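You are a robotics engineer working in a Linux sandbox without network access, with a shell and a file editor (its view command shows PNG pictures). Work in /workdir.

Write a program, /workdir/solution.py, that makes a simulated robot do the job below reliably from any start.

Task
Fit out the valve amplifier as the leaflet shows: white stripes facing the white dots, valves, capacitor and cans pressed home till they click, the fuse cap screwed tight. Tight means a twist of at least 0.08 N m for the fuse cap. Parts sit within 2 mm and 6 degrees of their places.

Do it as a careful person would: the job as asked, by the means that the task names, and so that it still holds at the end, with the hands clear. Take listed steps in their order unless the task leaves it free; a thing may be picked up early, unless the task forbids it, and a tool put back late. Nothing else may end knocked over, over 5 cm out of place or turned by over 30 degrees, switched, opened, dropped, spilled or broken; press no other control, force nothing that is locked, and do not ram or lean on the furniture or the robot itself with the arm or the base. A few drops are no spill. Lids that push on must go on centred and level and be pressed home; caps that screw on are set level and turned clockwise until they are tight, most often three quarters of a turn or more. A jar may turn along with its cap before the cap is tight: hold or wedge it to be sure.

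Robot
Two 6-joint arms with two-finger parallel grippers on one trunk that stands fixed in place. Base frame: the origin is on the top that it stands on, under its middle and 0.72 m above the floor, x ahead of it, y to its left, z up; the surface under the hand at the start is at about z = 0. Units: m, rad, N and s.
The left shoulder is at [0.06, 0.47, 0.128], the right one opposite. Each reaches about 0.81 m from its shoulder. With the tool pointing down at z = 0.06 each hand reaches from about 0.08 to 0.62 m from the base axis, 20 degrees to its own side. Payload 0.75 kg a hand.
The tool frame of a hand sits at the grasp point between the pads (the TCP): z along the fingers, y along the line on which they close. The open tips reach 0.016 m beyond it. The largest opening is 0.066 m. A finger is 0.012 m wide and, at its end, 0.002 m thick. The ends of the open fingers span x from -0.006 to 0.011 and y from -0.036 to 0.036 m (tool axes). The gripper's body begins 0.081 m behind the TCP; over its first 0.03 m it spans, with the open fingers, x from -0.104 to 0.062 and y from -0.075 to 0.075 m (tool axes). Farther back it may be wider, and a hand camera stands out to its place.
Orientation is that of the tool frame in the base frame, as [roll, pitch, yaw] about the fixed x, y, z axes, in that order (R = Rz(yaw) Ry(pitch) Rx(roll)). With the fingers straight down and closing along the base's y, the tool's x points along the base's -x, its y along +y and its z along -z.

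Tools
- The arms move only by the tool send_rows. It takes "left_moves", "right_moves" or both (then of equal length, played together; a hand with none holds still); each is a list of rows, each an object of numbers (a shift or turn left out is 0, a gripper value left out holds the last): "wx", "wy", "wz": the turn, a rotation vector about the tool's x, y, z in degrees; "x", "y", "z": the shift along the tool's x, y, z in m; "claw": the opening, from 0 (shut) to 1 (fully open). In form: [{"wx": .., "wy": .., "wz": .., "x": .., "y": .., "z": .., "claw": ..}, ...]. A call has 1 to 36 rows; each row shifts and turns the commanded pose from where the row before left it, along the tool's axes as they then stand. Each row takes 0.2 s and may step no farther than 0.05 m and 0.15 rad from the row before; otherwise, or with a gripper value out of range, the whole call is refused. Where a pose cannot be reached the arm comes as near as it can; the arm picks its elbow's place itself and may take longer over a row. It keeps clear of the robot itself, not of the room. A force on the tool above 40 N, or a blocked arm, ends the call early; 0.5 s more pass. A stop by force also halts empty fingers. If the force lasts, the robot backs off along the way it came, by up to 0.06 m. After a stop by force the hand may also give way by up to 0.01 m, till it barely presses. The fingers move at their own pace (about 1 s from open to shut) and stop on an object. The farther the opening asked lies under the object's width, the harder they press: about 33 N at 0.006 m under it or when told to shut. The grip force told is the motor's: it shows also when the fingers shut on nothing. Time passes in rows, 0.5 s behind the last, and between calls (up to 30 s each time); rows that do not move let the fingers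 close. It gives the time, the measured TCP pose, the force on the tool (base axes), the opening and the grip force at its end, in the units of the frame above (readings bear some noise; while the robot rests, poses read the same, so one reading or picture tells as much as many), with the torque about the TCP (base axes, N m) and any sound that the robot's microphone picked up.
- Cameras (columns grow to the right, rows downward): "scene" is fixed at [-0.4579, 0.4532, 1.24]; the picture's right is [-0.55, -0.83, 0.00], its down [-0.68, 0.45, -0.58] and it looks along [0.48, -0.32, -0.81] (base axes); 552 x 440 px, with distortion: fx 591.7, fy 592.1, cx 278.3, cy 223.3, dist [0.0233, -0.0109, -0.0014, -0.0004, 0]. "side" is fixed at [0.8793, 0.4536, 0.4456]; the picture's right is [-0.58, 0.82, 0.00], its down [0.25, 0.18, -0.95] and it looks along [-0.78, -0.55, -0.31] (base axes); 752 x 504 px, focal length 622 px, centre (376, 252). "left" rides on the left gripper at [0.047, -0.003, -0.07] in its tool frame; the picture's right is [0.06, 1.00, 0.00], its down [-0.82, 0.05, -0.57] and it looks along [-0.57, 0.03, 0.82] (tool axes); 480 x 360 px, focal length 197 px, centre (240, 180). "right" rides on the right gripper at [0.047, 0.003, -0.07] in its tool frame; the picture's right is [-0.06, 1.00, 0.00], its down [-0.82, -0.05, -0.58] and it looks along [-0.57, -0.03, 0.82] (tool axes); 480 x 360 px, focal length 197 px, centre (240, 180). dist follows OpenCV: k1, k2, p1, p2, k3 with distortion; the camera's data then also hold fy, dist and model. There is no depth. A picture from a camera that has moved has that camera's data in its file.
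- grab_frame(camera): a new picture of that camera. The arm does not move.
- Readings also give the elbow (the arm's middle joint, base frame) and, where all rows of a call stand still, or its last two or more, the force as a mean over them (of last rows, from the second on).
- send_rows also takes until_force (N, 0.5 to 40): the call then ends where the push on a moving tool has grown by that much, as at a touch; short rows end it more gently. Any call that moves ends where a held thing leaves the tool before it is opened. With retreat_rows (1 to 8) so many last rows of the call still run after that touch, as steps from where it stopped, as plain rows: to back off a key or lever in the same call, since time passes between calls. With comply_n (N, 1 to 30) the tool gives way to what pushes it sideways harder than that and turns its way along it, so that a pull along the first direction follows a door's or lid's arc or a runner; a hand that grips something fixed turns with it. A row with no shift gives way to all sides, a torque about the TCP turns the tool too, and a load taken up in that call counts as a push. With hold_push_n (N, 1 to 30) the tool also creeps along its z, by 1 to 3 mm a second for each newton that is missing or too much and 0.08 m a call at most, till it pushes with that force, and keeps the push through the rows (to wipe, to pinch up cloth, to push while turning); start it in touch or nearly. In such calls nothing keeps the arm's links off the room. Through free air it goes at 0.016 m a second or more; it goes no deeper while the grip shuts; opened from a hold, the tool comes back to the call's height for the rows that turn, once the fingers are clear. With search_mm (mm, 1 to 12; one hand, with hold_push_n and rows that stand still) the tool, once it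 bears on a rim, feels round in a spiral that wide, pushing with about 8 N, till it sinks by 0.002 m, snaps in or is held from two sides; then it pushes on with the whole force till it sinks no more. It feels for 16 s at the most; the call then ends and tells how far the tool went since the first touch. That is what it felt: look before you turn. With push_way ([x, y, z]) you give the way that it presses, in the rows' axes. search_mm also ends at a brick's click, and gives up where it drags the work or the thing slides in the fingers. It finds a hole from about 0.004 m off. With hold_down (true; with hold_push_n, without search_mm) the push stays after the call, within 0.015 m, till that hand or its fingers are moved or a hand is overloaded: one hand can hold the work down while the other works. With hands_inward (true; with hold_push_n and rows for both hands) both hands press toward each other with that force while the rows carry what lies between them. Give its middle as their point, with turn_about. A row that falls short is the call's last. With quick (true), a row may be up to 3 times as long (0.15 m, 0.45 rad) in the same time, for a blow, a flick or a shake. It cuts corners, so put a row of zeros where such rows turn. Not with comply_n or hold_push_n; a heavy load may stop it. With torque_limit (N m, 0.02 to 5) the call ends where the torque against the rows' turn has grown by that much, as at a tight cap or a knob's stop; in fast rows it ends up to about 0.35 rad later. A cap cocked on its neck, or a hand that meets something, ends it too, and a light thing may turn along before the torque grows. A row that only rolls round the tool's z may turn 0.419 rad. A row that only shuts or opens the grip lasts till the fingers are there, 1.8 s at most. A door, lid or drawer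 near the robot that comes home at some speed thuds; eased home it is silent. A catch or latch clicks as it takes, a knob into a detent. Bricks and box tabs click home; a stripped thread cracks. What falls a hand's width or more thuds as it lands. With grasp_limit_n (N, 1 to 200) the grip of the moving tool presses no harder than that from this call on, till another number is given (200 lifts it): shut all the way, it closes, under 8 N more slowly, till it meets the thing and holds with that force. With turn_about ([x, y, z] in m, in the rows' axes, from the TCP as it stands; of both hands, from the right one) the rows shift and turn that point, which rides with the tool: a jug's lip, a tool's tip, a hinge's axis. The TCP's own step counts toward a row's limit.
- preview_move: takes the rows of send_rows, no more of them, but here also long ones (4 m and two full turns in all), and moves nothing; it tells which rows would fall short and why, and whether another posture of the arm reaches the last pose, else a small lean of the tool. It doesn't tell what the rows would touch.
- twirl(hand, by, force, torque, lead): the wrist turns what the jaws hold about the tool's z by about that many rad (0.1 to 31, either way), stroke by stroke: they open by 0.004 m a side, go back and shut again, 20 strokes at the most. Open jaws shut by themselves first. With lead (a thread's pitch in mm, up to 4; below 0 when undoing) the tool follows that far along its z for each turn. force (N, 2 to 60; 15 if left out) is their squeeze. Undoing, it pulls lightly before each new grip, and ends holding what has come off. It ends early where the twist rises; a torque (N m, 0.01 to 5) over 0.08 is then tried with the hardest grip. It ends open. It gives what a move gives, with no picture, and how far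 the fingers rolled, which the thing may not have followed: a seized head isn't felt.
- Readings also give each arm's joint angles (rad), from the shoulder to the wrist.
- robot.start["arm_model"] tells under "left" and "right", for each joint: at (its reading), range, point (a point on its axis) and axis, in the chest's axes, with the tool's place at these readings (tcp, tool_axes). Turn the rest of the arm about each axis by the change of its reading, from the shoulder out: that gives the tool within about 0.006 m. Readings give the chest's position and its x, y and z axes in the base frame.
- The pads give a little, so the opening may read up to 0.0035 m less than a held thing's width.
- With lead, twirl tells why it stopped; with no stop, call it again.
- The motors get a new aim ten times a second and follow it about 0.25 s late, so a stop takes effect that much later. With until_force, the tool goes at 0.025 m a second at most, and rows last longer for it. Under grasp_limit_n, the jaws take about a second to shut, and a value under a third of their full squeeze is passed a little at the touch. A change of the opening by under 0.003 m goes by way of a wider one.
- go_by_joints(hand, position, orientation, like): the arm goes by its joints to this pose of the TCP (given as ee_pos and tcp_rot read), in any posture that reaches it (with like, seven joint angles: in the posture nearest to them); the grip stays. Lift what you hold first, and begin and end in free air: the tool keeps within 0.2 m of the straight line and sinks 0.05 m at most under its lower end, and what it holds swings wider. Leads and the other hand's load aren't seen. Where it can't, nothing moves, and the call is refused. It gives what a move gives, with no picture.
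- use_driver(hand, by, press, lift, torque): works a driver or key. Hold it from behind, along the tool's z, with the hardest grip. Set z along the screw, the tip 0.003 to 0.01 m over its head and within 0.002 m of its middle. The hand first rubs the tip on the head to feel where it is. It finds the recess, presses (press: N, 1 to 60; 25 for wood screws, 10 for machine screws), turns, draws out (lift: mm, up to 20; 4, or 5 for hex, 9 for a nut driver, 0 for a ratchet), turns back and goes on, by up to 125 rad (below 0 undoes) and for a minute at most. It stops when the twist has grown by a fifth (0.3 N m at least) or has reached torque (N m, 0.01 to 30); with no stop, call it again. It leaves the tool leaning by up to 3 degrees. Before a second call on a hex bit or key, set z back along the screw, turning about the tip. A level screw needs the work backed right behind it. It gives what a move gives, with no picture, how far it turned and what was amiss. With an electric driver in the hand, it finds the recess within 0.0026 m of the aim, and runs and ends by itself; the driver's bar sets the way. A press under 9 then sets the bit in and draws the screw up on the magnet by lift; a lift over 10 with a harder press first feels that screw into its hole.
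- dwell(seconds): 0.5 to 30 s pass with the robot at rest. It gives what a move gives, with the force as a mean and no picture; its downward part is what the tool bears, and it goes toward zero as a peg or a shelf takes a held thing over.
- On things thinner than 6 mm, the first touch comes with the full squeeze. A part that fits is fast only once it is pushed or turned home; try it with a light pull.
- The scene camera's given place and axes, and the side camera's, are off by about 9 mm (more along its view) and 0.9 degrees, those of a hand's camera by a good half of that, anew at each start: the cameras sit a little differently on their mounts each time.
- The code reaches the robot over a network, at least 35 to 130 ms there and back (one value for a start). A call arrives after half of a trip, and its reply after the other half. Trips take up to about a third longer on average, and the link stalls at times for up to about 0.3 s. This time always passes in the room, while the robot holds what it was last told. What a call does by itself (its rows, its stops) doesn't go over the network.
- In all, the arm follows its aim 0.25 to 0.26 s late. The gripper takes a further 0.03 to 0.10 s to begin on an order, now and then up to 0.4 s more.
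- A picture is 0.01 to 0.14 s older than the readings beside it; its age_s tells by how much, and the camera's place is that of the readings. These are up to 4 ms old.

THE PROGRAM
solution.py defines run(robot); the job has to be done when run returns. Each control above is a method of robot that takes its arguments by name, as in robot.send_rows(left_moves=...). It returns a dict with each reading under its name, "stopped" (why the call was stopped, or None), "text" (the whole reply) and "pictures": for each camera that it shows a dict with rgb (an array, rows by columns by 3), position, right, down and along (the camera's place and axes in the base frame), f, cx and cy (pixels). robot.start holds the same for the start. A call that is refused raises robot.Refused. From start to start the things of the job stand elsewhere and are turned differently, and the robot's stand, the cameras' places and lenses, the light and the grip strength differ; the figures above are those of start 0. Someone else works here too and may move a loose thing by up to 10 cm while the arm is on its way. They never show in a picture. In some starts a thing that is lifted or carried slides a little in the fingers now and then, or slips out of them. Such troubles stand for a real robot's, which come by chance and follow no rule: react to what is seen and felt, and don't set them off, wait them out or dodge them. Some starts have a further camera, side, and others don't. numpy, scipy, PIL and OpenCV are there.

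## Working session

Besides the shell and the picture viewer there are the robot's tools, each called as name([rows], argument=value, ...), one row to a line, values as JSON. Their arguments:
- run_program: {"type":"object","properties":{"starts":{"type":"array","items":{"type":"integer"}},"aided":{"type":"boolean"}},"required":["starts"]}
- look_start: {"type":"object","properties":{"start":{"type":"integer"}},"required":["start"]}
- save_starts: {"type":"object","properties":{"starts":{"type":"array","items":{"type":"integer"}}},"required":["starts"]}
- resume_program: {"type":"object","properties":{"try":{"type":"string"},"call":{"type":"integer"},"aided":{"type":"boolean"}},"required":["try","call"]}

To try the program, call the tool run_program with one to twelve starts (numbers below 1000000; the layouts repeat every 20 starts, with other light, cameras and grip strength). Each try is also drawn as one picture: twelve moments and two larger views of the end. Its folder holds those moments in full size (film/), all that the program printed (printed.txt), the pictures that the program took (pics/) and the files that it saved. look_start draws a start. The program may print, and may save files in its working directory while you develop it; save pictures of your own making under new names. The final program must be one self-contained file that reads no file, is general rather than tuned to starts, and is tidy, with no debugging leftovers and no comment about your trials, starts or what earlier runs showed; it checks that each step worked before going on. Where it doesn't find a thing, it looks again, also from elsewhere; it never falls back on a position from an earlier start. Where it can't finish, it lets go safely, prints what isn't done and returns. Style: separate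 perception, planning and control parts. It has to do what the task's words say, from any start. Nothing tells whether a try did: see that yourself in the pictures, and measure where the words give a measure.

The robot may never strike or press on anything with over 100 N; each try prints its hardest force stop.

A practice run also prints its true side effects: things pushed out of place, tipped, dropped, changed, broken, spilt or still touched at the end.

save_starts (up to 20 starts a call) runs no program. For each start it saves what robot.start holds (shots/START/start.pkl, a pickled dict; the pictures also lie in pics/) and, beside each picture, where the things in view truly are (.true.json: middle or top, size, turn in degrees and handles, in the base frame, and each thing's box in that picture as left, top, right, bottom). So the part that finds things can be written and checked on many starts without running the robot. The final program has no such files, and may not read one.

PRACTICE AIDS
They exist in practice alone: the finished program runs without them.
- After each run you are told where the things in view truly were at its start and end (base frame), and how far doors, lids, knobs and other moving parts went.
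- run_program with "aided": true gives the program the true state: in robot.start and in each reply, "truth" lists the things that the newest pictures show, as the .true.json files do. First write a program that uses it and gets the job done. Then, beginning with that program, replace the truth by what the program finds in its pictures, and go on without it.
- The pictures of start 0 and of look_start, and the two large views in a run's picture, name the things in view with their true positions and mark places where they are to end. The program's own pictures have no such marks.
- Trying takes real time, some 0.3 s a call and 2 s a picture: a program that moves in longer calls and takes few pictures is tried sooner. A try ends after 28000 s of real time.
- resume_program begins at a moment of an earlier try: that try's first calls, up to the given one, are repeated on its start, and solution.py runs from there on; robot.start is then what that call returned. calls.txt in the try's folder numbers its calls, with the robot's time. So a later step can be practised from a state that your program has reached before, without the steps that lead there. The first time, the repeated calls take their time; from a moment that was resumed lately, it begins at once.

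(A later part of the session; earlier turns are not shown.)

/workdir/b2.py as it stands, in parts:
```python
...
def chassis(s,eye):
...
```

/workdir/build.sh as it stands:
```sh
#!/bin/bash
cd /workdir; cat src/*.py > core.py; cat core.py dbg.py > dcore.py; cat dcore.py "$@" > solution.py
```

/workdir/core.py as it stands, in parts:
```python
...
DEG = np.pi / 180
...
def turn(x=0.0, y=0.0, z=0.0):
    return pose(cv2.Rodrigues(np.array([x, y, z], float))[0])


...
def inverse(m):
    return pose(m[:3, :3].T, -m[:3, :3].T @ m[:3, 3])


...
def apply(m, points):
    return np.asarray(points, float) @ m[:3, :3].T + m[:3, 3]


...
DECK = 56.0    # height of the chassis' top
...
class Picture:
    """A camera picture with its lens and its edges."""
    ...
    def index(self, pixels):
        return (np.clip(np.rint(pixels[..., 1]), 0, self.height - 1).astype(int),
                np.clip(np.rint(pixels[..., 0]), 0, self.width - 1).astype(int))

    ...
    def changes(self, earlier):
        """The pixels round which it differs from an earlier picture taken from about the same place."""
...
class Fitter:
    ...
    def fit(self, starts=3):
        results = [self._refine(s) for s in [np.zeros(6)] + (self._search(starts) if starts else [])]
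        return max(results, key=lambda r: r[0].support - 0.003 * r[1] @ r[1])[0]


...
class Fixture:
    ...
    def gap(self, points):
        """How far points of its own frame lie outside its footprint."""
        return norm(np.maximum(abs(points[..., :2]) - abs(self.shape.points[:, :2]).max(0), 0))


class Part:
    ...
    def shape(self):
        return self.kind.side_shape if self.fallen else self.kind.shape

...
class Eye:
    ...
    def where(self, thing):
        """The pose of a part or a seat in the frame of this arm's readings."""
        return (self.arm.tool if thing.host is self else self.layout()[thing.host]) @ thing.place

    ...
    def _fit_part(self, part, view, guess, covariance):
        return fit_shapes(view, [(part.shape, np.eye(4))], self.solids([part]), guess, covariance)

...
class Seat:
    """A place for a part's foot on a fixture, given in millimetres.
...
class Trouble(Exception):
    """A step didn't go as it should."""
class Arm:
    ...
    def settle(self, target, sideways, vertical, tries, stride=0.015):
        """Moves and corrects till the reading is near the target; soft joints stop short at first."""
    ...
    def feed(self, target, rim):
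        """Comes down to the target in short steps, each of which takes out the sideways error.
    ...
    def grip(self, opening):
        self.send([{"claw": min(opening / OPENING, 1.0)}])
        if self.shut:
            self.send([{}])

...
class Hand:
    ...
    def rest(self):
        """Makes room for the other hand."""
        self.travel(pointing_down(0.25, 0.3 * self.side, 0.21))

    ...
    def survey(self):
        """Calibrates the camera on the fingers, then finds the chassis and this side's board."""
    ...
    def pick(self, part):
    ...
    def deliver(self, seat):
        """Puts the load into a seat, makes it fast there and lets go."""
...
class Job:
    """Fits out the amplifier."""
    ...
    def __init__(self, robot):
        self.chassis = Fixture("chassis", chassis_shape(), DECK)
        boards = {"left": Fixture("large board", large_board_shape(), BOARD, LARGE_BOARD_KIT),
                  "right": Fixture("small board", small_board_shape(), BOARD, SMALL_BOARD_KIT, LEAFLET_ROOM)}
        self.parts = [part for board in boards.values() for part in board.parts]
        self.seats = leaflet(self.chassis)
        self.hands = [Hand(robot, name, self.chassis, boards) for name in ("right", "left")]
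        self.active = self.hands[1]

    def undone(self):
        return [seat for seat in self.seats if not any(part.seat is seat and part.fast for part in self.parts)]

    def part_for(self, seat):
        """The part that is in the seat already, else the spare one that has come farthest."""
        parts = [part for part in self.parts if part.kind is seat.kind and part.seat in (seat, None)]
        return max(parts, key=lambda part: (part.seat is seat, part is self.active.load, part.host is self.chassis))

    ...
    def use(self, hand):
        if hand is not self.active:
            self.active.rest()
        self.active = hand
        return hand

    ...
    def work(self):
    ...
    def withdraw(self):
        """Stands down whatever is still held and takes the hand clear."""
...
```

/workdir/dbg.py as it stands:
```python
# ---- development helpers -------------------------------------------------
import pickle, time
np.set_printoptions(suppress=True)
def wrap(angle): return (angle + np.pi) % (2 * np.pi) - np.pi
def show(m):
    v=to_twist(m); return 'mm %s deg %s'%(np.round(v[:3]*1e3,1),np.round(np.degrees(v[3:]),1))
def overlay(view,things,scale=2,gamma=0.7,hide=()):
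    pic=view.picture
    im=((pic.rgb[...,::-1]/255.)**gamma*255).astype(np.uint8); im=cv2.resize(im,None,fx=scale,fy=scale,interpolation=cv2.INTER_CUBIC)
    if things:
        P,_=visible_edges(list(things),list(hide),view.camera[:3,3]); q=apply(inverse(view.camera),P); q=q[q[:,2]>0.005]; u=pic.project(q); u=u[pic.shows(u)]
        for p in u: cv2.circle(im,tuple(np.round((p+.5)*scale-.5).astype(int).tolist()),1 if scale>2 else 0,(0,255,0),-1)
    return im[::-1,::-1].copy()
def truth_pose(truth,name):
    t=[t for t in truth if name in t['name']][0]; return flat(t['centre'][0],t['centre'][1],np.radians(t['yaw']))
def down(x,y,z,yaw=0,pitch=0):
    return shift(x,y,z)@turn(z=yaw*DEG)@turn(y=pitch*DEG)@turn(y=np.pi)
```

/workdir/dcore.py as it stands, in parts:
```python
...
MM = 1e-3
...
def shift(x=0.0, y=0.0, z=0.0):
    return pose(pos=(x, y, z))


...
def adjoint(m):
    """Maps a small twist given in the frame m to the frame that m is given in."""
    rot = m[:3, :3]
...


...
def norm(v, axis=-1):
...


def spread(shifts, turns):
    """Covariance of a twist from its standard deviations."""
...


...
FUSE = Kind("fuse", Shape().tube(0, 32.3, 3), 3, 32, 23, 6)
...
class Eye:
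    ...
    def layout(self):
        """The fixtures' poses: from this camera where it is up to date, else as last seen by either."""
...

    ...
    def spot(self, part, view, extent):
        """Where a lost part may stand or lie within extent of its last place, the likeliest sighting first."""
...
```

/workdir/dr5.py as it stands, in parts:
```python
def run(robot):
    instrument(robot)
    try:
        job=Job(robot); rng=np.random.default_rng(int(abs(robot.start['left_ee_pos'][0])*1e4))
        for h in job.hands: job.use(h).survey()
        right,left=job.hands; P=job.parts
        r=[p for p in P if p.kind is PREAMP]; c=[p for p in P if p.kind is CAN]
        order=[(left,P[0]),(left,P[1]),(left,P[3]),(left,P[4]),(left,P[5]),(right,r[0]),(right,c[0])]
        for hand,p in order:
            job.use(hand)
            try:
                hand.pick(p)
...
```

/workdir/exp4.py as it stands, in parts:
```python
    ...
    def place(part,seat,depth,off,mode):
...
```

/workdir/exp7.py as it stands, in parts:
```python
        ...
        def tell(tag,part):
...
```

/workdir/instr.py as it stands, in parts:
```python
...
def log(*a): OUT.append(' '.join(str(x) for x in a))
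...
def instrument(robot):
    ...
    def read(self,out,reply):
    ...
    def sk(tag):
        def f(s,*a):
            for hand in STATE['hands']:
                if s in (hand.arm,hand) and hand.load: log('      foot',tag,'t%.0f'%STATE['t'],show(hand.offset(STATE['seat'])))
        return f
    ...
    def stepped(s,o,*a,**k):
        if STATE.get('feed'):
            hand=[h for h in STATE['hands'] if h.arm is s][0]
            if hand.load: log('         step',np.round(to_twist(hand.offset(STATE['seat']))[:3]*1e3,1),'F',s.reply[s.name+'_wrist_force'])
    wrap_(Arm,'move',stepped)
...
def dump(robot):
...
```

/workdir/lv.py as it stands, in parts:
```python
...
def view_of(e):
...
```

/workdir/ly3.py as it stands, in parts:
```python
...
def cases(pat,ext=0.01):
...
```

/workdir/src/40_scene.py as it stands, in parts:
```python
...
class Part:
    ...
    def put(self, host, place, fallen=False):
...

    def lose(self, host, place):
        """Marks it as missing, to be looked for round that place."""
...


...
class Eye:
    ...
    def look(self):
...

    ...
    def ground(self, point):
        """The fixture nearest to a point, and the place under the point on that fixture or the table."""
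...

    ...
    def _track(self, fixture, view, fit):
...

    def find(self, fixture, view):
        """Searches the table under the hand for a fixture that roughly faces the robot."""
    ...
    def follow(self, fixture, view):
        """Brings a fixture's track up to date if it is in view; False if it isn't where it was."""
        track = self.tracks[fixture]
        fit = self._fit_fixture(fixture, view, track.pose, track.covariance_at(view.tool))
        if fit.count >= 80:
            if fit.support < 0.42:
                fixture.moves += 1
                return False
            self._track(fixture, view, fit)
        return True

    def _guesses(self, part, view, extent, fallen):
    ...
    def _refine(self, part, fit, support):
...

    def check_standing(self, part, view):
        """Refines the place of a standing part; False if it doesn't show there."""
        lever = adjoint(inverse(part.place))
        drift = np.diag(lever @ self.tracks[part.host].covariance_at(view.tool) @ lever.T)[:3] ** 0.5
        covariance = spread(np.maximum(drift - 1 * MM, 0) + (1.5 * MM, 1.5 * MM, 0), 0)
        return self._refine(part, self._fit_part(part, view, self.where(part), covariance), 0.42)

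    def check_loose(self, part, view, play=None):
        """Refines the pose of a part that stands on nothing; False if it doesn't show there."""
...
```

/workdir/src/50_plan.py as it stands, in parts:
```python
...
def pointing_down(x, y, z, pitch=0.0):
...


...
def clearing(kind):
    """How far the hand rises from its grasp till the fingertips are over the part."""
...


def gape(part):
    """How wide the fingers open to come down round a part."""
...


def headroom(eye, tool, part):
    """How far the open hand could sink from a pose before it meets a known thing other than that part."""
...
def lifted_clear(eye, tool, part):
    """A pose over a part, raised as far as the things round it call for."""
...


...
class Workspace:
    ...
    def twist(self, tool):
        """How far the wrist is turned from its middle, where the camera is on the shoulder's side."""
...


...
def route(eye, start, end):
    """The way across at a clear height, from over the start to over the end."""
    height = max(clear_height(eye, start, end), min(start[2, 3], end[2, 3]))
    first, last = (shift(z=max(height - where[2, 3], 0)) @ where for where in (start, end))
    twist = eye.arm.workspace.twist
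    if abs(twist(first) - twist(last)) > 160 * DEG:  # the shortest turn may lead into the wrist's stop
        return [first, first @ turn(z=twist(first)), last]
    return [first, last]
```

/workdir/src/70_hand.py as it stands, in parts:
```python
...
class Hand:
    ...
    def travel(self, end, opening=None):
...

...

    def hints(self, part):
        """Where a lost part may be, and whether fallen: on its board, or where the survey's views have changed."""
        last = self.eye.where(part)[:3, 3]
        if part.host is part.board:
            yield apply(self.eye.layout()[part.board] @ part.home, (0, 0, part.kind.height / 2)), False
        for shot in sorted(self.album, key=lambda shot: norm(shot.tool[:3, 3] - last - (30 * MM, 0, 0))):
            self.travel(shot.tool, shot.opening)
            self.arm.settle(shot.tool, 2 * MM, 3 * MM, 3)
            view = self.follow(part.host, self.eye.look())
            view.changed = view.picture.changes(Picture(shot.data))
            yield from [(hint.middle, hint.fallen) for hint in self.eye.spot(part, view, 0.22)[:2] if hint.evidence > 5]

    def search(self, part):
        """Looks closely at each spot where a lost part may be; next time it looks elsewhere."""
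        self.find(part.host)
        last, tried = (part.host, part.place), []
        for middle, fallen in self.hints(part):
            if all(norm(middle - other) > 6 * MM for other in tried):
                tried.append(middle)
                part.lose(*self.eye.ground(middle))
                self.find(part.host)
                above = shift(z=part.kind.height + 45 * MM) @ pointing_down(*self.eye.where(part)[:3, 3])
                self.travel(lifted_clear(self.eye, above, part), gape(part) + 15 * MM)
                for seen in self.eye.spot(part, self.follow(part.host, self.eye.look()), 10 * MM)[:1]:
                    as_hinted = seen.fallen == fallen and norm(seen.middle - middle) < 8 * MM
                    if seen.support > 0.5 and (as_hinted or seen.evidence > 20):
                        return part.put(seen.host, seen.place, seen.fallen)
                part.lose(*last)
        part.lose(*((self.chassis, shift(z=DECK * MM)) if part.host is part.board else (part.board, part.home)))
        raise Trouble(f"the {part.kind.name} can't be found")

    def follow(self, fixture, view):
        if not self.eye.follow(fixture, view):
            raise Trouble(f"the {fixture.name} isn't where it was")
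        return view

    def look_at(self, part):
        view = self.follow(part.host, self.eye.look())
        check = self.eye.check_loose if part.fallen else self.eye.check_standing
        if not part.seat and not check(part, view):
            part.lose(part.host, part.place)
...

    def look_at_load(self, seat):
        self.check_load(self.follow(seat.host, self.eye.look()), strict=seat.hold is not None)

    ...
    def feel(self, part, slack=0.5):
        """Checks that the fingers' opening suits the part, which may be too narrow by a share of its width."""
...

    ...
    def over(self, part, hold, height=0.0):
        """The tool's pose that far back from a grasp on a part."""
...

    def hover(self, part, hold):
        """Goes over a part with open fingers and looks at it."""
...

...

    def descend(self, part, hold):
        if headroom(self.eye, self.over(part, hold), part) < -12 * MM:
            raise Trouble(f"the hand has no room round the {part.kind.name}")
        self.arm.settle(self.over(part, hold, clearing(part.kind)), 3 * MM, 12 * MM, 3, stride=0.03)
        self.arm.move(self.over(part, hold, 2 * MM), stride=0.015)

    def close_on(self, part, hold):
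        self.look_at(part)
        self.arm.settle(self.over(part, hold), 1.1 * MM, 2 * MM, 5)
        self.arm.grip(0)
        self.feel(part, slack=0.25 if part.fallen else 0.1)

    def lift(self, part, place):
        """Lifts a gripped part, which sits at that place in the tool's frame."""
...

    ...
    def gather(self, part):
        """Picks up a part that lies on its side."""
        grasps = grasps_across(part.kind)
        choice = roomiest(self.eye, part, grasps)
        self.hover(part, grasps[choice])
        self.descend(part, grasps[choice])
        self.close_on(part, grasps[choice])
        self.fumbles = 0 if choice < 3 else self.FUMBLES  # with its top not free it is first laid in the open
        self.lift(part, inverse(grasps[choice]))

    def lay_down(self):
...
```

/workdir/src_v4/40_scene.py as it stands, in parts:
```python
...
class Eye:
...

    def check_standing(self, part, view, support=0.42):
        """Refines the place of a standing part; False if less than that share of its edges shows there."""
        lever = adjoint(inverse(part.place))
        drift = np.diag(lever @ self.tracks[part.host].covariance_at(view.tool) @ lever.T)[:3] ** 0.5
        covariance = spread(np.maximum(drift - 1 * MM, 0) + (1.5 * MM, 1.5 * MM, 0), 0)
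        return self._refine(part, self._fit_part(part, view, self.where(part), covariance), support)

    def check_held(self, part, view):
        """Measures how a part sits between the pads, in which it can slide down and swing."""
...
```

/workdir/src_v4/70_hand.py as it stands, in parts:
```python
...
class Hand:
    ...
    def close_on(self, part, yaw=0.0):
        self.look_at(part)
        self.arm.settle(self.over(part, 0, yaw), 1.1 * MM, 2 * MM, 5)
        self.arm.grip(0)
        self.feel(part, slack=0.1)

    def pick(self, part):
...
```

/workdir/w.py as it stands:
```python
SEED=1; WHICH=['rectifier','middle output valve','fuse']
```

```bash
cd /workdir && cat > ly4.py <<'E'
from ly3 import *
import dcore
def loose_spread(kind, tilt, play=None):
    lever = adjoint(shift(z=kind.height / 2))
    return lever @ spread(play or [kind.radius / float(sys.argv[2]), 3 * MM, 3 * MM], [tilt, tilt, 0]) @ lever.T
dcore.loose_spread=loose_spread
n=0
for run,k,e,eye,part,c in cases(['034*','035*']):
    if part.kind is FUSE: continue
    n+=1
    if n%2!=int(sys.argv[1]): continue
    d=norm((c[0]-e['last'][:3,3])[:2]) if c else 9; t=time.time()
    R=eye.spot(part,view_of(e),0.35*part.kind.height)
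    s=' | '.join('%s ev%3.0f sup %.2f err %s ax %s'%('SL'[r.fallen],r.evidence,r.support,np.round((r.middle-c[0])*1e3).astype(int) if c and d<0.06 else '',np.round((eye.layout()[r.host]@r.place)[:2,2],1)) for r in R[:2])
    print('%-11s %3d %-6s'%(run,k,part.kind.name[:6]),'d%3.0f z%3.0f tilt %3d'%(d*1e3,c[0][2]*1e3,c[1]) if c and d<0.06 else ' '*18,s,'%.0fs'%(time.time()-t),flush=True)
E
(python3 ly4.py 0 3.5 > /tmp/a0 2>&1 & python3 ly4.py 1 3.5 > /tmp/a1 2>&1; wait); sort -k1,1 -k2,2n /tmp/a0 /tmp/a1 | cut -c1-170
```

```text
034_start1   13 rectif d  1 z 59 tilt   0 S ev  9 sup 0.61 err [ 1  0 -1] ax [-0. -0.] | S ev  9 sup 0.60 err [ 1  0 -1] ax [-0. -0.] 7s
034_start1   24 output                     8s
034_start1   26 output d 30 z 15 tilt  92 L ev 50 sup 0.64 err [-1 -2  2] ax [-0.6 -0.8] | L ev 42 sup 0.61 err [ 2  1 -3] ax [-0.6 -0.8] 7s
034_start1   27 output                    L ev 13 sup 0.54 err  ax [-0.2  1. ] | L ev 10 sup 0.46 err  ax [-0.1  1. ] 9s
034_start1   29 output                    S ev  4 sup 0.49 err  ax [0. 0.] | S ev  3 sup 0.46 err  ax [0. 0.] 8s
034_start1   31 output                    L ev 14 sup 0.56 err  ax [-0.1  1. ] | S ev  8 sup 0.53 err  ax [-0.  0.] 9s
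034_start1   34 output d  6 z 15 tilt  92 L ev 41 sup 0.61 err [-3 -3  1] ax [-0.6 -0.8] | L ev 25 sup 0.49 err [-16 -21  -1] ax [0.6 0.8] 8s
034_start1   54 capaci d 56 z 26 tilt  90  8s
034_start1   56 capaci d  0 z 26 tilt  90 L ev 39 sup 0.69 err [-1  0  3] ax [-0.3  1. ] | L ev 21 sup 0.55 err [-1  0  2] ax [ 0.3 -1. ] 9s
034_start1   61 capaci d  3 z 17 tilt  90 L ev 32 sup 0.63 err [-2 -1  0] ax [ 0.2 -1. ] | L ev 20 sup 0.52 err [-2 -2  0] ax [-0.2  1. ] 8s
034_start12  13 rectif d 56 z 29 tilt  93 L ev 11 sup 0.49 err [ 13 -19  -1] ax [ 0.9 -0.4] 7s
034_start12  15 rectif d  1 z 30 tilt  93 L ev 15 sup 0.50 err [ -9 -10  -1] ax [-0.6  0.8] | L ev 14 sup 0.45 err [3 1 2] ax [-0.8  0.7] 7s
034_start12  16 rectif d 11 z 30 tilt  93 L ev 17 sup 0.48 err [ 8  0 -5] ax [-0.8  0.7] | L ev 16 sup 0.53 err [-8 -9 -1] ax [-0.6  0.8] 6s
034_start12  18 rectif d 22 z 30 tilt  93 L ev 29 sup 0.58 err [ 1 -1  2] ax [-0.8  0.6] | L ev 14 sup 0.49 err [-8 -9  0] ax [-0.6  0.8] 6s
034_start12  20 rectif d 22 z 30 tilt  93 L ev 19 sup 0.49 err [ 6 -1 -8] ax [-0.8  0.6] | L ev 15 sup 0.46 err [ 3 -2 -1] ax [-0.8  0.6] 5s
034_start12  21 rectif d 14 z 30 tilt  93 L ev 31 sup 0.62 err [ 1 -1  0] ax [-0.8  0.6] | L ev 11 sup 0.47 err [ -4 -11  -3] ax [-0. -1.] 8s
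034_start12  44 output d  2 z 58 tilt   0 S ev  9 sup 0.60 err [ 3 -1 -1] ax [-0. -0.] | S ev  9 sup 0.59 err [ 3 -1 -1] ax [-0. -0.] 7s
034_start12  55 capaci d  5 z 40 tilt   0 S ev 61 sup 0.81 err [0 0 0] ax [-0.  0.] | S ev 61 sup 0.81 err [0 0 0] ax [-0.  0.] 7s
034_start2   13 rectif                     6s
034_start2   15 rectif                     7s
034_start2   16 rectif                    S ev  3 sup 0.48 err  ax [0. 0.] 7s
034_start2   18 rectif d  1 z 29 tilt  87 L ev 32 sup 0.57 err [0 0 1] ax [0.1 1. ] | L ev 19 sup 0.52 err [ -8 -34  -1] ax [0. 1.] 11s
034_start2   52 output d  1 z 57 tilt   0 S ev  9 sup 0.69 err [ 0  1 -2] ax [0. 0.] 9s
034_start2   73 capaci d  2 z 40 tilt   0 S ev 59 sup 0.77 err [0 0 0] ax [-0.  0.] | S ev 59 sup 0.77 err [0 0 0] ax [-0.  0.] 8s
034_start7   14 rectif d  1 z 20 tilt  87 L ev 42 sup 0.62 err [ 1  3 -8] ax [ 0.9 -0.4] 7s
034_start7   53 output                     8s
034_start7   55 output d  3 z 19 tilt  92 L ev 36 sup 0.57 err [  5  11 -10] ax [-0.3 -1. ] | L ev 34 sup 0.56 err [ 2  6 -2] ax [-0.2 -1. ] 10s
034_start7   93 capaci d 55 z 29 tilt  90  8s
034_start7   95 capaci d  1 z 28 tilt  90 L ev 33 sup 0.61 err [0 0 0] ax [-0.4  0.9] | L ev 20 sup 0.53 err [ 1  0 -3] ax [ 0.4 -0.9] 8s
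035_start14  13 rectif d 31 z 27 tilt  87 L ev 30 sup 0.59 err [  1  -3 -18] ax [0.1 1. ] | L ev 28 sup 0.58 err [  1  -2 -18] ax [0.1 1. ] 5s
035_start14  15 rectif d  0 z 28 tilt  87 L ev 36 sup 0.63 err [0 0 1] ax [0.1 1. ] | L ev 17 sup 0.50 err [-12   4   5] ax [0.5 0.9] 6s
035_start14  18 rectif d 31 z 27 tilt  87 L ev 29 sup 0.59 err [  0  -3 -16] ax [0.1 1. ] | L ev 23 sup 0.50 err [ 0  0 -2] ax [0.1 1. ] 6s
035_start14  20 rectif d  0 z 28 tilt  87 L ev 36 sup 0.61 err [0 0 1] ax [0.1 1. ] | S ev  8 sup 0.52 err [-15   6  31] ax [-0.  0.] 8s
035_start14  23 rectif d 33 z 27 tilt  87 L ev 20 sup 0.49 err [  3  -3 -10] ax [-0.  1.] 7s
035_start14  25 rectif d  2 z 27 tilt  87 L ev 27 sup 0.60 err [ 1 -2 -7] ax [-0.1  1. ] | L ev 11 sup 0.51 err [ 20 -32   5] ax [ 0.1 -1. ] 6s
035_start18  13 rectif d 33 z 29 tilt  87 L ev 25 sup 0.54 err [ 3 -3 -7] ax [-0.2  1. ] | S ev  8 sup 0.45 err [ 6 10 31] ax [-0. -0.] 7s
035_start18  15 rectif d  1 z 28 tilt  87 L ev 19 sup 0.51 err [ 3  0 -2] ax [-0.2  1. ] | S ev 10 sup 0.50 err [ 4 10 31] ax [0. 0.] 8s
035_start18  16 rectif d 14 z 28 tilt  87 L ev 21 sup 0.53 err [ 0 -1 -2] ax [-0.3  1. ] 6s
035_start18  34 output                    L ev 20 sup 0.56 err  ax [-0.1 -1. ] | L ev 15 sup 0.53 err  ax [-0.1 -1. ] 10s
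035_start5   13 rectif                     7s
035_start5   15 rectif d 14 z 64 tilt  17 L ev 13 sup 0.47 err [-33  -6 -41] ax [-1.  0.] | S ev 12 sup 0.48 err [-2  2 -9] ax [-0. -0.] 11s
035_start5   17 rectif d 11 z 63 tilt  17 L ev 15 sup 0.51 err [ 19   9 -33] ax [-0.  1.] | S ev 13 sup 0.51 err [ 5  9 -9] ax [0. 0.] 10s
035_start5   18 rectif d 22 z 63 tilt  17 S ev 11 sup 0.47 err [ 4 10 -9] ax [0. 0.] | L ev 10 sup 0.45 err [-26   0 -37] ax [-1.  -0.1] 11s
035_start5   20 rectif d  2 z 62 tilt  17 S ev 14 sup 0.50 err [ 5  5 -9] ax [-0. -0.] | L ev 10 sup 0.48 err [ 24 -20  21] ax [-0.9  0.5] 10s
035_start5   21 rectif d 20 z 62 tilt  17 L ev 10 sup 0.52 err [-23 -14 -34] ax [-0.9 -0.3] | S ev  8 sup 0.45 err [ 4  9 -9] ax [-0. -0.] 9s
035_start5   23 rectif d 17 z 63 tilt  17 L ev 12 sup 0.46 err [-20   3 -39] ax [-1.  -0.1] | S ev 11 sup 0.47 err [ 3 12  0] ax [0. 0.] 8s
035_start5   28 rectif d 14 z 30 tilt  87 L ev 27 sup 0.53 err [ 1  3 -8] ax [ 0.2 -1. ] 5s
035_start5   50 output d 27 z 28 tilt  91  8s
035_start5   51 output d 40 z 29 tilt  91 L ev 14 sup 0.47 err [ 31 -27   3] ax [ 0.1 -1. ] | L ev 12 sup 0.47 err [ -9 -55 -11] ax [0.1 1. ] 8s
035_start5   53 output d 28 z 28 tilt  91 L ev 23 sup 0.53 err [ 1 24 -2] ax [-0. -1.] | L ev 14 sup 0.48 err [22 57  0] ax [-0.2  1. ] 5s
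035_start7   12 rectif d  1 z 60 tilt   0 S ev 14 sup 0.73 err [ 1  1 -1] ax [-0. -0.] | S ev 14 sup 0.76 err [ 1  1 -1] ax [-0. -0.] 5s
035_start7   17 rectif d  2 z 19 tilt  87 L ev 39 sup 0.60 err [-1  0  0] ax [1.  0.1] 5s
035_start7   44 output                     5s
035_start7   46 output d  7 z 19 tilt  92 L ev 33 sup 0.55 err [ 2  5 -2] ax [-0. -1.] | L ev 29 sup 0.52 err [  4   9 -11] ax [-0.1 -1. ] 6s
035_start9   13 rectif                     6s
035_start9   15 rectif d  0 z 20 tilt  96 L ev 31 sup 0.56 err [ 1  0 -5] ax [0.6 0.8] | L ev 17 sup 0.47 err [-1  4 -5] ax [-0.6 -0.8] 5s
035_start9   35 output d 57 z 21 tilt 102 L ev 13 sup 0.48 err [-14  -8  -4] ax [0.9 0.3] 6s
035_start9   37 output d  4 z 21 tilt 102 L ev 41 sup 0.63 err [  1  -3 -11] ax [0.9 0.3] | L ev 16 sup 0.47 err [-18  -9   2] ax [0.9 0.3] 5s
```

```bash
cd /workdir && cat > ly5.py <<'E'
from ly3 import *
for run,k,e,eye,part,c in cases(['031*','034*','035*']):
    d=norm((c[0]-e['last'][:3,3])[:2]) if c else 9
    v=view_of(e); f=eye._fit_part(part,v,eye.where(part),spread([1.8*MM,1.8*MM,0.3*MM],0))
    real=c and d<0.008 and c[1]<30
    if real or f.support>0.42: print('%-11s %3d %-6s'%(run,k,part.kind.name[:6]),'REAL ' if real else 'false','%.2f/%d'%(f.support,f.count),'d%3.0f z%3.0f tilt %3d'%(d*1e3,c[0][2]*1e3,c[1]) if c and d<0.06 else ' '*18,flush=True)
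E
python3 ly5.py; grep -h "stands" runs/029*/log.txt | awk '{n=$1; for(i=1;i<=NF;i++) if($i=="stands"){split($(i+1),a,"/"); if(!(n in m)||a[1]<m[n]) m[n]=a[1]; s[n]+=a[1]; c[n]++}} END{for(n in m) print n,m[n],s[n]/c[n],c[n]}'
```

```text
034_start1   13 rectif REAL  0.62/100 d  1 z 59 tilt   0
034_start1   26 output false 0.42/93 d 30 z 15 tilt  92
034_start1   81 fuse   false 0.55/30 d 24 z 12 tilt  90
034_start12  15 rectif false 0.46/100 d  1 z 30 tilt  93
034_start12  16 rectif false 0.47/70 d 11 z 30 tilt  93
034_start12  18 rectif false 0.43/97 d 22 z 30 tilt  93
034_start12  21 rectif false 0.42/100 d 14 z 30 tilt  93
034_start12  44 output REAL  0.64/80 d  2 z 58 tilt   0
034_start12  55 capaci REAL  0.81/141 d  5 z 40 tilt   0
034_start12  69 fuse   false 0.58/7                   
034_start12  73 fuse   false 0.56/13                   
034_start2   18 rectif false 0.45/100 d  1 z 29 tilt  87
034_start2   52 output REAL  0.67/93 d  1 z 57 tilt   0
034_start2   73 capaci REAL  0.78/139 d  2 z 40 tilt   0
034_start2   83 fuse   false 0.56/24 d 32 z 14 tilt  90
034_start7  116 fuse   REAL  0.71/40 d  3 z 73 tilt   0
035_start14  20 rectif false 0.46/93 d  0 z 28 tilt  87
035_start14  25 rectif false 0.46/71 d  2 z 27 tilt  87
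035_start18  49 fuse   REAL  0.77/40 d  5 z 74 tilt   0
035_start18  51 fuse   false 0.45/40                   
035_start5   15 rectif false 0.47/100 d 14 z 64 tilt  17
035_start5   17 rectif false 0.49/72 d 11 z 63 tilt  17
035_start5   20 rectif REAL  0.45/100 d  2 z 62 tilt  17
035_start5   64 fuse   REAL  0.68/30 d  0 z 28 tilt   0
035_start5   66 fuse   false 0.53/33                   
035_start5   67 fuse   false 0.48/40                   
035_start5   69 fuse   false 0.55/40                   
035_start5   71 fuse   false 0.50/34                   
035_start5   73 fuse   false 0.61/39                   
035_start5   75 fuse   false 0.49/32                   
035_start5   83 fuse   REAL  0.59/30 d  0 z 28 tilt   0
035_start5   87 fuse   false 0.70/40                   
035_start5   92 fuse   false 0.43/39                   
035_start5   93 fuse   false 0.56/29                   
035_start5   96 fuse   false 0.88/12                   
035_start7   12 rectif REAL  0.54/100 d  1 z 60 tilt   0
035_start7   71 fuse   false 0.42/30 d 27 z 13 tilt  90
035_start7   73 fuse   false 0.45/40 d  1 z 13 tilt  90
035_start9   13 rectif false 0.43/101                   
035_start9   35 output false 0.46/93 d 57 z 21 tilt 102
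035_start9   61 fuse   false 0.49/29 d 26 z 10 tilt  90
035_start9   63 fuse   false 0.52/40 d  2 z 10 tilt  90
035_start9   65 fuse   false 0.55/39                   
can 0.68 0.760303 66
preamp 0.59 0.774394 66
capacitor 0.68 0.795455 22
rectifier 0.00 0.449064 299
output 0.56 0.697403 77
fuse 0.00 0.686753 77
```

```bash
cd /workdir && rm -rf src_v5b && cp -r src src_v5b && python3 - <<'E'
import re
def sub(f,a,b):
    s=open(f).read(); assert s.count(a)==1,(f,a,s.count(a)); open(f,'w').write(s.replace(a,b))
sub('src/40_scene.py','''        if fit.count >= 80:
            if fit.support < 0.42:
                fixture.moves += 1
                return False
            self._track(fixture, view, fit)
        return True
''','''        in_view, fits = fit.count >= 80, fit.support >= 0.42
        if in_view and fits:
            self._track(fixture, view, fit)
        return fits or not in_view
''')
sub('src/40_scene.py','''    def check_standing(self, part, view):''','''    def check_standing(self, part, view, support=0.42):''')
sub('src/40_scene.py','''        return self._refine(part, self._fit_part(part, view, self.where(part), covariance), 0.42)

    def check_loose''','''        return self._refine(part, self._fit_part(part, view, self.where(part), covariance), support)

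    def check_loose''')
sub('src/50_plan.py','''    if abs(twist(first) - twist(last)) > 160 * DEG:  # the shortest turn may lead into the wrist's stop
        return [first, first @ turn(z=twist(first)), last]
''','''    if abs(twist(first) - twist(last)) > 120 * DEG:  # the shortest turn may lead into the wrist's stop
        return [first, first @ turn(z=twist(first)), last @ turn(z=twist(last)), last]
''')
s=open('src/70_hand.py').read()
a=s.index('    def hints(self, part):'); b=s.index('    def look_at_load(self, seat):')
s=s[:a]+'''    def hints(self, part):
        """Where a lost part may be, and whether fallen: at home, or where the survey's views have changed."""
        last = self.eye.where(part)[:3, 3]
        if part.host is part.board:
            yield apply(self.eye.layout()[part.board], part.home[:3, 3]), False
        for shot in sorted(self.album, key=lambda shot: norm(shot.tool[:3, 3] - last - (30 * MM, 0, 0))):
            self.travel(shot.tool, shot.opening)
            self.arm.settle(shot.tool, 2 * MM, 3 * MM, 3)
            view = self.follow(part.host, self.eye.look())
            view.changed = view.picture.changes(Picture(shot.data))
            yield from [(hint.middle, hint.fallen) for hint in self.eye.spot(part, view, 0.22)[:3]]

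    def inspect(self, part, fallen):
        """Looks closely at the place where a lost part is thought to be; True if it stands or lies there."""
        self.find(part.host)
        above = shift(z=part.kind.height + 45 * MM) @ pointing_down(*self.eye.where(part)[:3, 3])
        self.travel(lifted_clear(self.eye, above, part), gape(part) + 15 * MM)
        view = self.eye.look()
        self.eye.follow(part.host, view)
        if not fallen and self.eye.check_standing(part, view, support=0.5):
            part.put(part.host, part.place)
        else:
            for seen in self.eye.spot(part, view, part.kind.height / 3)[:1]:
                if seen.evidence > max(0.25 * part.kind.height / MM, 12):
                    part.put(seen.host, seen.place, seen.fallen)
        return not part.lost

    def search(self, part):
        """Follows up each hint at a lost part; if none is right, the next search begins elsewhere."""
        self.find(part.host)
        last, tried = (part.host, part.place), []
        for point, fallen in self.hints(part):
            if all(norm(point - other) > 6 * MM for other in tried):
                tried.append(point)
                part.lose(*self.eye.ground(point))
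                if self.inspect(part, fallen):
                    return
                part.lose(*last)
        part.lose(*((self.chassis, shift(z=DECK * MM)) if part.host is part.board else (part.board, part.home)))
        raise Trouble(f"the {part.kind.name} can't be found")

    def follow(self, fixture, view):
        if not self.eye.follow(fixture, view):
            fixture.moves += 1
            raise Trouble(f"the {fixture.name} isn't where it was")
        return view

    def look_at(self, part):
        """Measures a part's place. Whether a fallen one is still there is left to the fingers to tell."""
        view = self.eye.look()
        if part.fallen:
            self.eye.follow(part.host, view)
            self.eye.check_loose(part, view)
            return view
        self.follow(part.host, view)
        if not part.seat and not self.eye.check_standing(part, view):
            part.lose(part.host, part.place)
            raise Trouble(f"the {part.kind.name} isn't where it was")
        return view

'''+s[b:]
open('src/70_hand.py','w').write(s)
sub('src/70_hand.py','''        if headroom(self.eye, self.over(part, hold), part) < -12 * MM:
            raise Trouble(f"the hand has no room round the {part.kind.name}")
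        self.arm.settle(self.over(part, hold, clearing(part.kind)), 3 * MM, 12 * MM, 3, stride=0.03)
''','''        self.check_room(part, hold)
        self.arm.settle(self.over(part, hold, clearing(part.kind)), 3 * MM, 12 * MM, 3, stride=0.03)
''')
sub('src/70_hand.py','''    def descend(self, part, hold):
''','''    def check_room(self, part, hold):
        if headroom(self.eye, self.over(part, hold), part) < -12 * MM:
            raise Trouble(f"the hand has no room round the {part.kind.name}")

    def descend(self, part, hold):
''')
sub('src/70_hand.py','''        self.feel(part, slack=0.25 if part.fallen else 0.1)
''','''        self.feel(part, slack=0.1)
''')
sub('src/70_hand.py','''        self.hover(part, grasps[choice])
        self.descend(part, grasps[choice])
        self.close_on(part, grasps[choice])
        self.fumbles = 0 if choice < 3 else self.FUMBLES  # with its top not free it is first laid in the open
        self.lift(part, inverse(grasps[choice]))
''','''        hold, height = grasps[choice], part.kind.radius + 12 * MM
        part.lost = True  # till it is in the fingers, as they may push it away
        self.check_room(part, hold)
        self.hover(part, hold)
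        self.arm.settle(self.over(part, hold, height), 2 * MM, 4 * MM, 3)
        self.look_at(part)
        self.arm.feed(self.over(part, hold), height - 6 * MM)
        self.arm.grip(0)
        self.feel(part, slack=0.25)
        self.fumbles = 0 if choice < 3 else self.FUMBLES  # with its top not free it is first laid in the open
        self.lift(part, inverse(hold))
''')
sub('instr.py',"if s in (hand.arm,hand) and hand.load: log(","if s in (hand.arm,hand) and hand.load and STATE.get('seat'): log(")
sub('instr.py',"if hand.load: log('         step'","if hand.load and STATE.get('seat'): log('         step'")
E
grep -n "lost" src/*.py
```

```text
src/40_scene.py:18:        return [(self.shape, np.eye(4))] + [(p.shape, p.place) for p in self.parts if not p.lost]
src/40_scene.py:42:        self.host, self.place, self.lost = host, place, False
src/40_scene.py:49:        self.lost, self.stripe_seen = True, False
src/40_scene.py:241:        parts = [p for host in [self, *layout] for p in host.parts if not p.lost and p not in without]
src/40_scene.py:284:        """Hosts and poses at which a lost part may stand or lie, within extent of its last place."""
src/40_scene.py:302:        """Where a lost part may stand or lie within extent of its last place, the likeliest sighting first."""
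src/70_hand.py:81:        """Where a lost part may be, and whether fallen: at home, or where the survey's views have changed."""
src/70_hand.py:93:        """Looks closely at the place where a lost part is thought to be; True if it stands or lies there."""
src/70_hand.py:105:        return not part.lost
src/70_hand.py:108:        """Follows up each hint at a lost part; if none is right, the next search begins elsewhere."""
src/70_hand.py:233:        part.lost = True  # till it is in the fingers, as they may push it away
src/80_job.py:44:                for part in self.parts if part is not load and not part.lost)
src/80_job.py:95:        elif part.lost:
```

```bash
cd /workdir && cat > inj5.py <<'E'
def run(robot):
    instrument(robot)
    try:
        job=Job(robot); job.PATIENCE=4; seed=int(abs(robot.start['left_ee_pos'][0])*1e4)+SEED; rng=np.random.default_rng(seed)
        seats={s.label:s for s in job.seats}
        for h in job.hands: job.use(h).survey()
        for i,n in enumerate(WHICH):
            job.seats=[seats[n]]; p=job.part_for(seats[n]); hand=job.hands[p.board.name=='large board']
            real=(seed+i)%2
            for _ in range(500):
                a=rng.uniform(0,2*np.pi); at=p.home[:3,3]+rng.uniform(0.045,0.1)*np.array([np.cos(a),np.sin(a),0])
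                w=apply(hand.eye.layout()[p.board],at); host,place=hand.eye.ground(w); g=p.board.gap(at)
                ok=all(norm((hand.eye.where(q)[:3,3]-w)[:2])>0.05 for q in job.parts if q is not p) and job.chassis.gap(apply(inverse(hand.eye.layout()[job.chassis]),w))>0.04 and at[1]<0.1 and norm(w[:2])>0.16
                inner=(abs(at[:2])<abs(p.board.shape.points[:,:2]).max(0)-0.018).all()
                if ok and (g>0.02 or inner) and host is p.board: break
            log('INJECT',p.kind.name,'real' if real else 'belief',np.round(w,3)); t0=STATE['t']
            if real:
                job.use(hand).pick(p); hand.deliver(Seat('waiting',p.kind,host,place[:3,3]/MM,[3])); p.put(p.board,p.home); hand.rest(); t0=STATE['t']
            else:
                p.home=place; p.put(p.board,place)
            job.work(); print(n,'real' if real else 'belief','undone' if job.undone() else 'ok','took %.0f'%(STATE['t']-t0))
            if job.active.load: job.withdraw()
        job.withdraw()
    finally:
        robot.grab_frame(camera='scene'); dump(robot)
E
echo "SEED=1; WHICH=['capacitor','fuse cap','left can','right can']" > w.py; ./build.sh instr.py w.py inj5.py; python3 -c "import solution"
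```

```text
(no output)
```

run_program(starts=[3,6,10,11], aided=true)

```text
start 3: the program ran to its end; ended at 566 s after 325 calls; force stops 0; side effects: none; picture: runs/036_start3/film.png
truly, at the start (base frame, m): amplifier chassis middle [0.172, -0.006, 0.058], turned -81.0 degrees; ceramic fuse middle [0.177, 0.256, 0.025], turned -94.0 degrees; rectifier valve middle [0.319, 0.325, 0.059], turned -54.0 degrees; output valve middle [0.313, 0.245, 0.056], turned -149.0 degrees; output valve middle [0.251, 0.33, 0.056], turned -69.0 degrees; smoothing capacitor middle [0.245, 0.25, 0.038], turned -94.0 degrees; fuse cap middle [0.183, 0.335, 0.022], turned -94.0 degrees; preamp valve middle [0.194, -0.236, 0.037], turned -90.0 degrees; preamp valve middle [0.26, -0.236, 0.037], turned -90.0 degrees; preamp valve middle [0.326, -0.236, 0.037], turned -90.0 degrees; screening can middle [0.194, -0.304, 0.041], turned -90.0 degrees; screening can middle [0.26, -0.304, 0.041], turned -90.0 degrees; screening can middle [0.326, -0.304, 0.041], turned -90.0 degrees; small valve board middle [0.26, -0.27, 0.009], turned -90.0 degrees; large valve board middle [0.248, 0.29, 0.012], turned -94.0 degrees; head cover middle [0.515, -0.04, -0.118], turned -90.0 degrees
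truly, at the end (base frame, m): amplifier chassis middle [0.172, -0.006, 0.058], turned -81.0 degrees; ceramic fuse middle [0.177, 0.255, 0.025], turned -94.0 degrees; rectifier valve middle [0.319, 0.325, 0.059], turned -54.0 degrees; output valve middle [0.313, 0.245, 0.056], turned -149.0 degrees; output valve middle [0.251, 0.33, 0.056], turned -69.0 degrees; smoothing capacitor middle [0.125, 0.051, 0.085], turned -81.0 degrees; fuse cap middle [0.115, 0.113, 0.08], turned -79.0 degrees; preamp valve middle [0.194, -0.236, 0.037], turned -90.0 degrees; preamp valve middle [0.26, -0.236, 0.037], turned -90.0 degrees; preamp valve middle [0.326, -0.236, 0.037], turned -90.0 degrees; screening can middle [0.135, -0.012, 0.088], turned -89.0 degrees; screening can middle [0.152, -0.122, 0.088], turned -91.0 degrees; screening can middle [0.326, -0.304, 0.041], turned -90.0 degrees; small valve board middle [0.26, -0.27, 0.009], turned -90.0 degrees; large valve board middle [0.248, 0.29, 0.012], turned -94.0 degrees; amplifier leaflet middle [0.504, -0.467, 0.133], turned -94.0 degrees
Setback: the capacitor isn't where it was.
capacitor belief ok took 83
Setback: the fuse cap isn't where it was.
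fuse cap real ok took 169
Setback: the can isn't where it was.
left can belief ok took 83
Setback: the can isn't where it was.
right can real ok took 81

start 6: the program ran to its end; ended at 591 s after 339 calls; force stops 0; side effects: none; picture: runs/036_start6/film.png
truly, at the start (base frame, m): amplifier chassis middle [0.256, 0.002, 0.058], turned -81.0 degrees; ceramic fuse middle [0.181, 0.242, 0.025], turned -87.0 degrees; rectifier valve middle [0.312, 0.329, 0.059], turned -47.0 degrees; output valve middle [0.317, 0.249, 0.056], turned -142.0 degrees; output valve middle [0.244, 0.325, 0.056], turned -62.0 degrees; smoothing capacitor middle [0.249, 0.246, 0.038], turned -87.0 degrees; fuse cap middle [0.176, 0.322, 0.022], turned -87.0 degrees; preamp valve middle [0.194, -0.236, 0.037], turned -90.0 degrees; preamp valve middle [0.26, -0.236, 0.037], turned -90.0 degrees; preamp valve middle [0.326, -0.236, 0.037], turned -90.0 degrees; screening can middle [0.194, -0.304, 0.041], turned -90.0 degrees; screening can middle [0.26, -0.304, 0.041], turned -90.0 degrees; screening can middle [0.326, -0.304, 0.041], turned -90.0 degrees; small valve board middle [0.26, -0.27, 0.009], turned -90.0 degrees; large valve board middle [0.247, 0.285, 0.012], turned -87.0 degrees; amplifier leaflet middle [0.487, -0.461, 0.133], turned -88.0 degrees
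truly, at the end (base frame, m): amplifier chassis middle [0.256, 0.002, 0.058], turned -81.0 degrees; ceramic fuse middle [0.181, 0.242, 0.025], turned -87.0 degrees; rectifier valve middle [0.312, 0.329, 0.059], turned -47.0 degrees; output valve middle [0.317, 0.249, 0.056], turned -142.0 degrees; output valve middle [0.244, 0.326, 0.056], turned -63.0 degrees; smoothing capacitor middle [0.209, 0.059, 0.086], turned -81.0 degrees; fuse cap middle [0.199, 0.121, 0.08], turned -51.0 degrees; preamp valve middle [0.194, -0.236, 0.037], turned -90.0 degrees; preamp valve middle [0.26, -0.236, 0.037], turned -90.0 degrees; preamp valve middle [0.326, -0.236, 0.037], turned -90.0 degrees; screening can middle [0.218, -0.004, 0.088], turned -81.0 degrees; screening can middle [0.235, -0.115, 0.088], turned -82.0 degrees; screening can middle [0.326, -0.304, 0.041], turned -90.0 degrees; large valve board middle [0.247, 0.285, 0.012], turned -87.0 degrees; small valve board middle [0.26, -0.27, 0.009], turned -90.0 degrees; amplifier leaflet middle [0.487, -0.461, 0.133], turned -88.0 degrees
Setback: the capacitor isn't where it was.
capacitor belief ok took 82
Setback: the fuse cap isn't where it was.
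fuse cap real ok took 178
Setback: the can isn't where it was.
left can belief ok took 99
Setback: the can isn't where it was.
right can real ok took 78

start 10: the program ran to its end; ended at 663 s after 375 calls; force stops 0; side effects: none; picture: runs/036_start10/film.png
truly, at the start (base frame, m): amplifier chassis middle [0.234, -0.059, 0.058], turned -95.0 degrees; ceramic fuse middle [0.179, 0.222, 0.025], turned -106.0 degrees; rectifier valve middle [0.332, 0.261, 0.059], turned -66.0 degrees; output valve middle [0.31, 0.184, 0.056], turned -161.0 degrees; output valve middle [0.267, 0.28, 0.056], turned -81.0 degrees; smoothing capacitor middle [0.245, 0.203, 0.038], turned -106.0 degrees; fuse cap middle [0.202, 0.299, 0.022], turned -106.0 degrees; preamp valve middle [0.194, -0.286, 0.037], turned -90.0 degrees; preamp valve middle [0.26, -0.286, 0.037], turned -90.0 degrees; preamp valve middle [0.326, -0.286, 0.037], turned -90.0 degrees; screening can middle [0.194, -0.354, 0.041], turned -90.0 degrees; screening can middle [0.26, -0.354, 0.041], turned -90.0 degrees; screening can middle [0.326, -0.354, 0.041], turned -90.0 degrees; large valve board middle [0.256, 0.241, 0.012], turned -106.0 degrees; small valve board middle [0.26, -0.32, 0.009], turned -90.0 degrees; amplifier leaflet middle [0.501, -0.387, 0.133], turned -92.0 degrees
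truly, at the end (base frame, m): amplifier chassis middle [0.234, -0.059, 0.058], turned -95.0 degrees; ceramic fuse middle [0.179, 0.222, 0.025], turned -106.0 degrees; rectifier valve middle [0.332, 0.261, 0.059], turned -66.0 degrees; output valve middle [0.31, 0.184, 0.056], turned -161.0 degrees; output valve middle [0.267, 0.279, 0.056], turned -85.0 degrees; smoothing capacitor middle [0.202, 0.007, 0.085], turned -95.0 degrees; fuse cap middle [0.208, 0.07, 0.08], turned -93.0 degrees; preamp valve middle [0.194, -0.286, 0.037], turned -90.0 degrees; preamp valve middle [0.26, -0.286, 0.037], turned -90.0 degrees; preamp valve middle [0.326, -0.286, 0.037], turned -90.0 degrees; screening can middle [0.196, -0.056, 0.088], turned -96.0 degrees; screening can middle [0.186, -0.167, 0.088], turned -95.0 degrees; screening can middle [0.326, -0.354, 0.041], turned -90.0 degrees; small valve board middle [0.26, -0.32, 0.009], turned -90.0 degrees; large valve board middle [0.256, 0.241, 0.012], turned -106.0 degrees; amplifier leaflet middle [0.501, -0.387, 0.133], turned -92.0 degrees
Setback: the capacitor isn't where it was.
Setback: the capacitor doesn't go in.
capacitor real ok took 144
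Setback: the fuse cap isn't where it was.
fuse cap belief ok took 180
Setback: the can isn't where it was.
left can real ok took 89
Setback: the can isn't where it was.
right can belief ok took 87

start 11: the program ran to its end; ended at 551 s after 273 calls; force stops 0; side effects: none; picture: runs/036_start11/film.png
truly, at the start (base frame, m): amplifier chassis middle [0.256, -0.002, 0.058], turned -85.0 degrees; ceramic fuse middle [0.189, 0.254, 0.025], turned -94.0 degrees; rectifier valve middle [0.331, 0.324, 0.059], turned -54.0 degrees; output valve middle [0.325, 0.244, 0.056], turned -149.0 degrees; output valve middle [0.263, 0.329, 0.056], turned -69.0 degrees; smoothing capacitor middle [0.257, 0.249, 0.038], turned -94.0 degrees; fuse cap middle [0.195, 0.334, 0.022], turned -94.0 degrees; preamp valve middle [0.204, -0.244, 0.037], turned -99.0 degrees; preamp valve middle [0.269, -0.255, 0.037], turned -99.0 degrees; preamp valve middle [0.334, -0.266, 0.037], turned -99.0 degrees; screening can middle [0.193, -0.311, 0.041], turned -99.0 degrees; screening can middle [0.258, -0.322, 0.041], turned -99.0 degrees; screening can middle [0.323, -0.333, 0.041], turned -99.0 degrees; small valve board middle [0.263, -0.288, 0.009], turned -99.0 degrees; large valve board middle [0.26, 0.289, 0.012], turned -94.0 degrees; amplifier leaflet middle [0.499, -0.456, 0.133], turned -92.0 degrees
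truly, at the end (base frame, m): amplifier chassis middle [0.256, -0.002, 0.058], turned -85.0 degrees; ceramic fuse middle [0.189, 0.254, 0.025], turned -94.0 degrees; rectifier valve middle [0.331, 0.324, 0.059], turned -54.0 degrees; output valve middle [0.325, 0.244, 0.056], turned -149.0 degrees; output valve middle [0.263, 0.329, 0.056], turned -69.0 degrees; smoothing capacitor middle [0.213, 0.059, 0.085], turned -85.0 degrees; fuse cap middle [0.054, 0.313, 0.013], turned -107.0 degrees; preamp valve middle [0.204, -0.244, 0.037], turned -99.0 degrees; preamp valve middle [0.269, -0.255, 0.037], turned -99.0 degrees; preamp valve middle [0.334, -0.266, 0.037], turned -99.0 degrees; screening can middle [0.218, -0.005, 0.088], turned -85.0 degrees; screening can middle [0.228, -0.117, 0.088], turned -84.0 degrees; screening can middle [0.323, -0.333, 0.041], turned -99.0 degrees; large valve board middle [0.26, 0.289, 0.012], turned -94.0 degrees; small valve board middle [0.263, -0.289, 0.009], turned -99.0 degrees; amplifier leaflet middle [0.499, -0.456, 0.133], turned -92.0 degrees
Setback: the capacitor isn't where it was.
capacitor belief ok took 86
Setback: the fuse cap isn't where it was.
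Setback: stopped in row 2 (left hand): the arm was blocked (arm near the robot's body); the commanded pose is now the measured one.
Setback: the fuse cap isn't in the fingers.
Setback: stopped in row 4 (left hand): the arm was blocked (arm near the robot's body); the commanded pose is now the measured one.
fuse cap real undone took 151
Setback: the can isn't where it was.
left can belief ok took 83
Setback: the can isn't where it was.
right can real ok took 80
```

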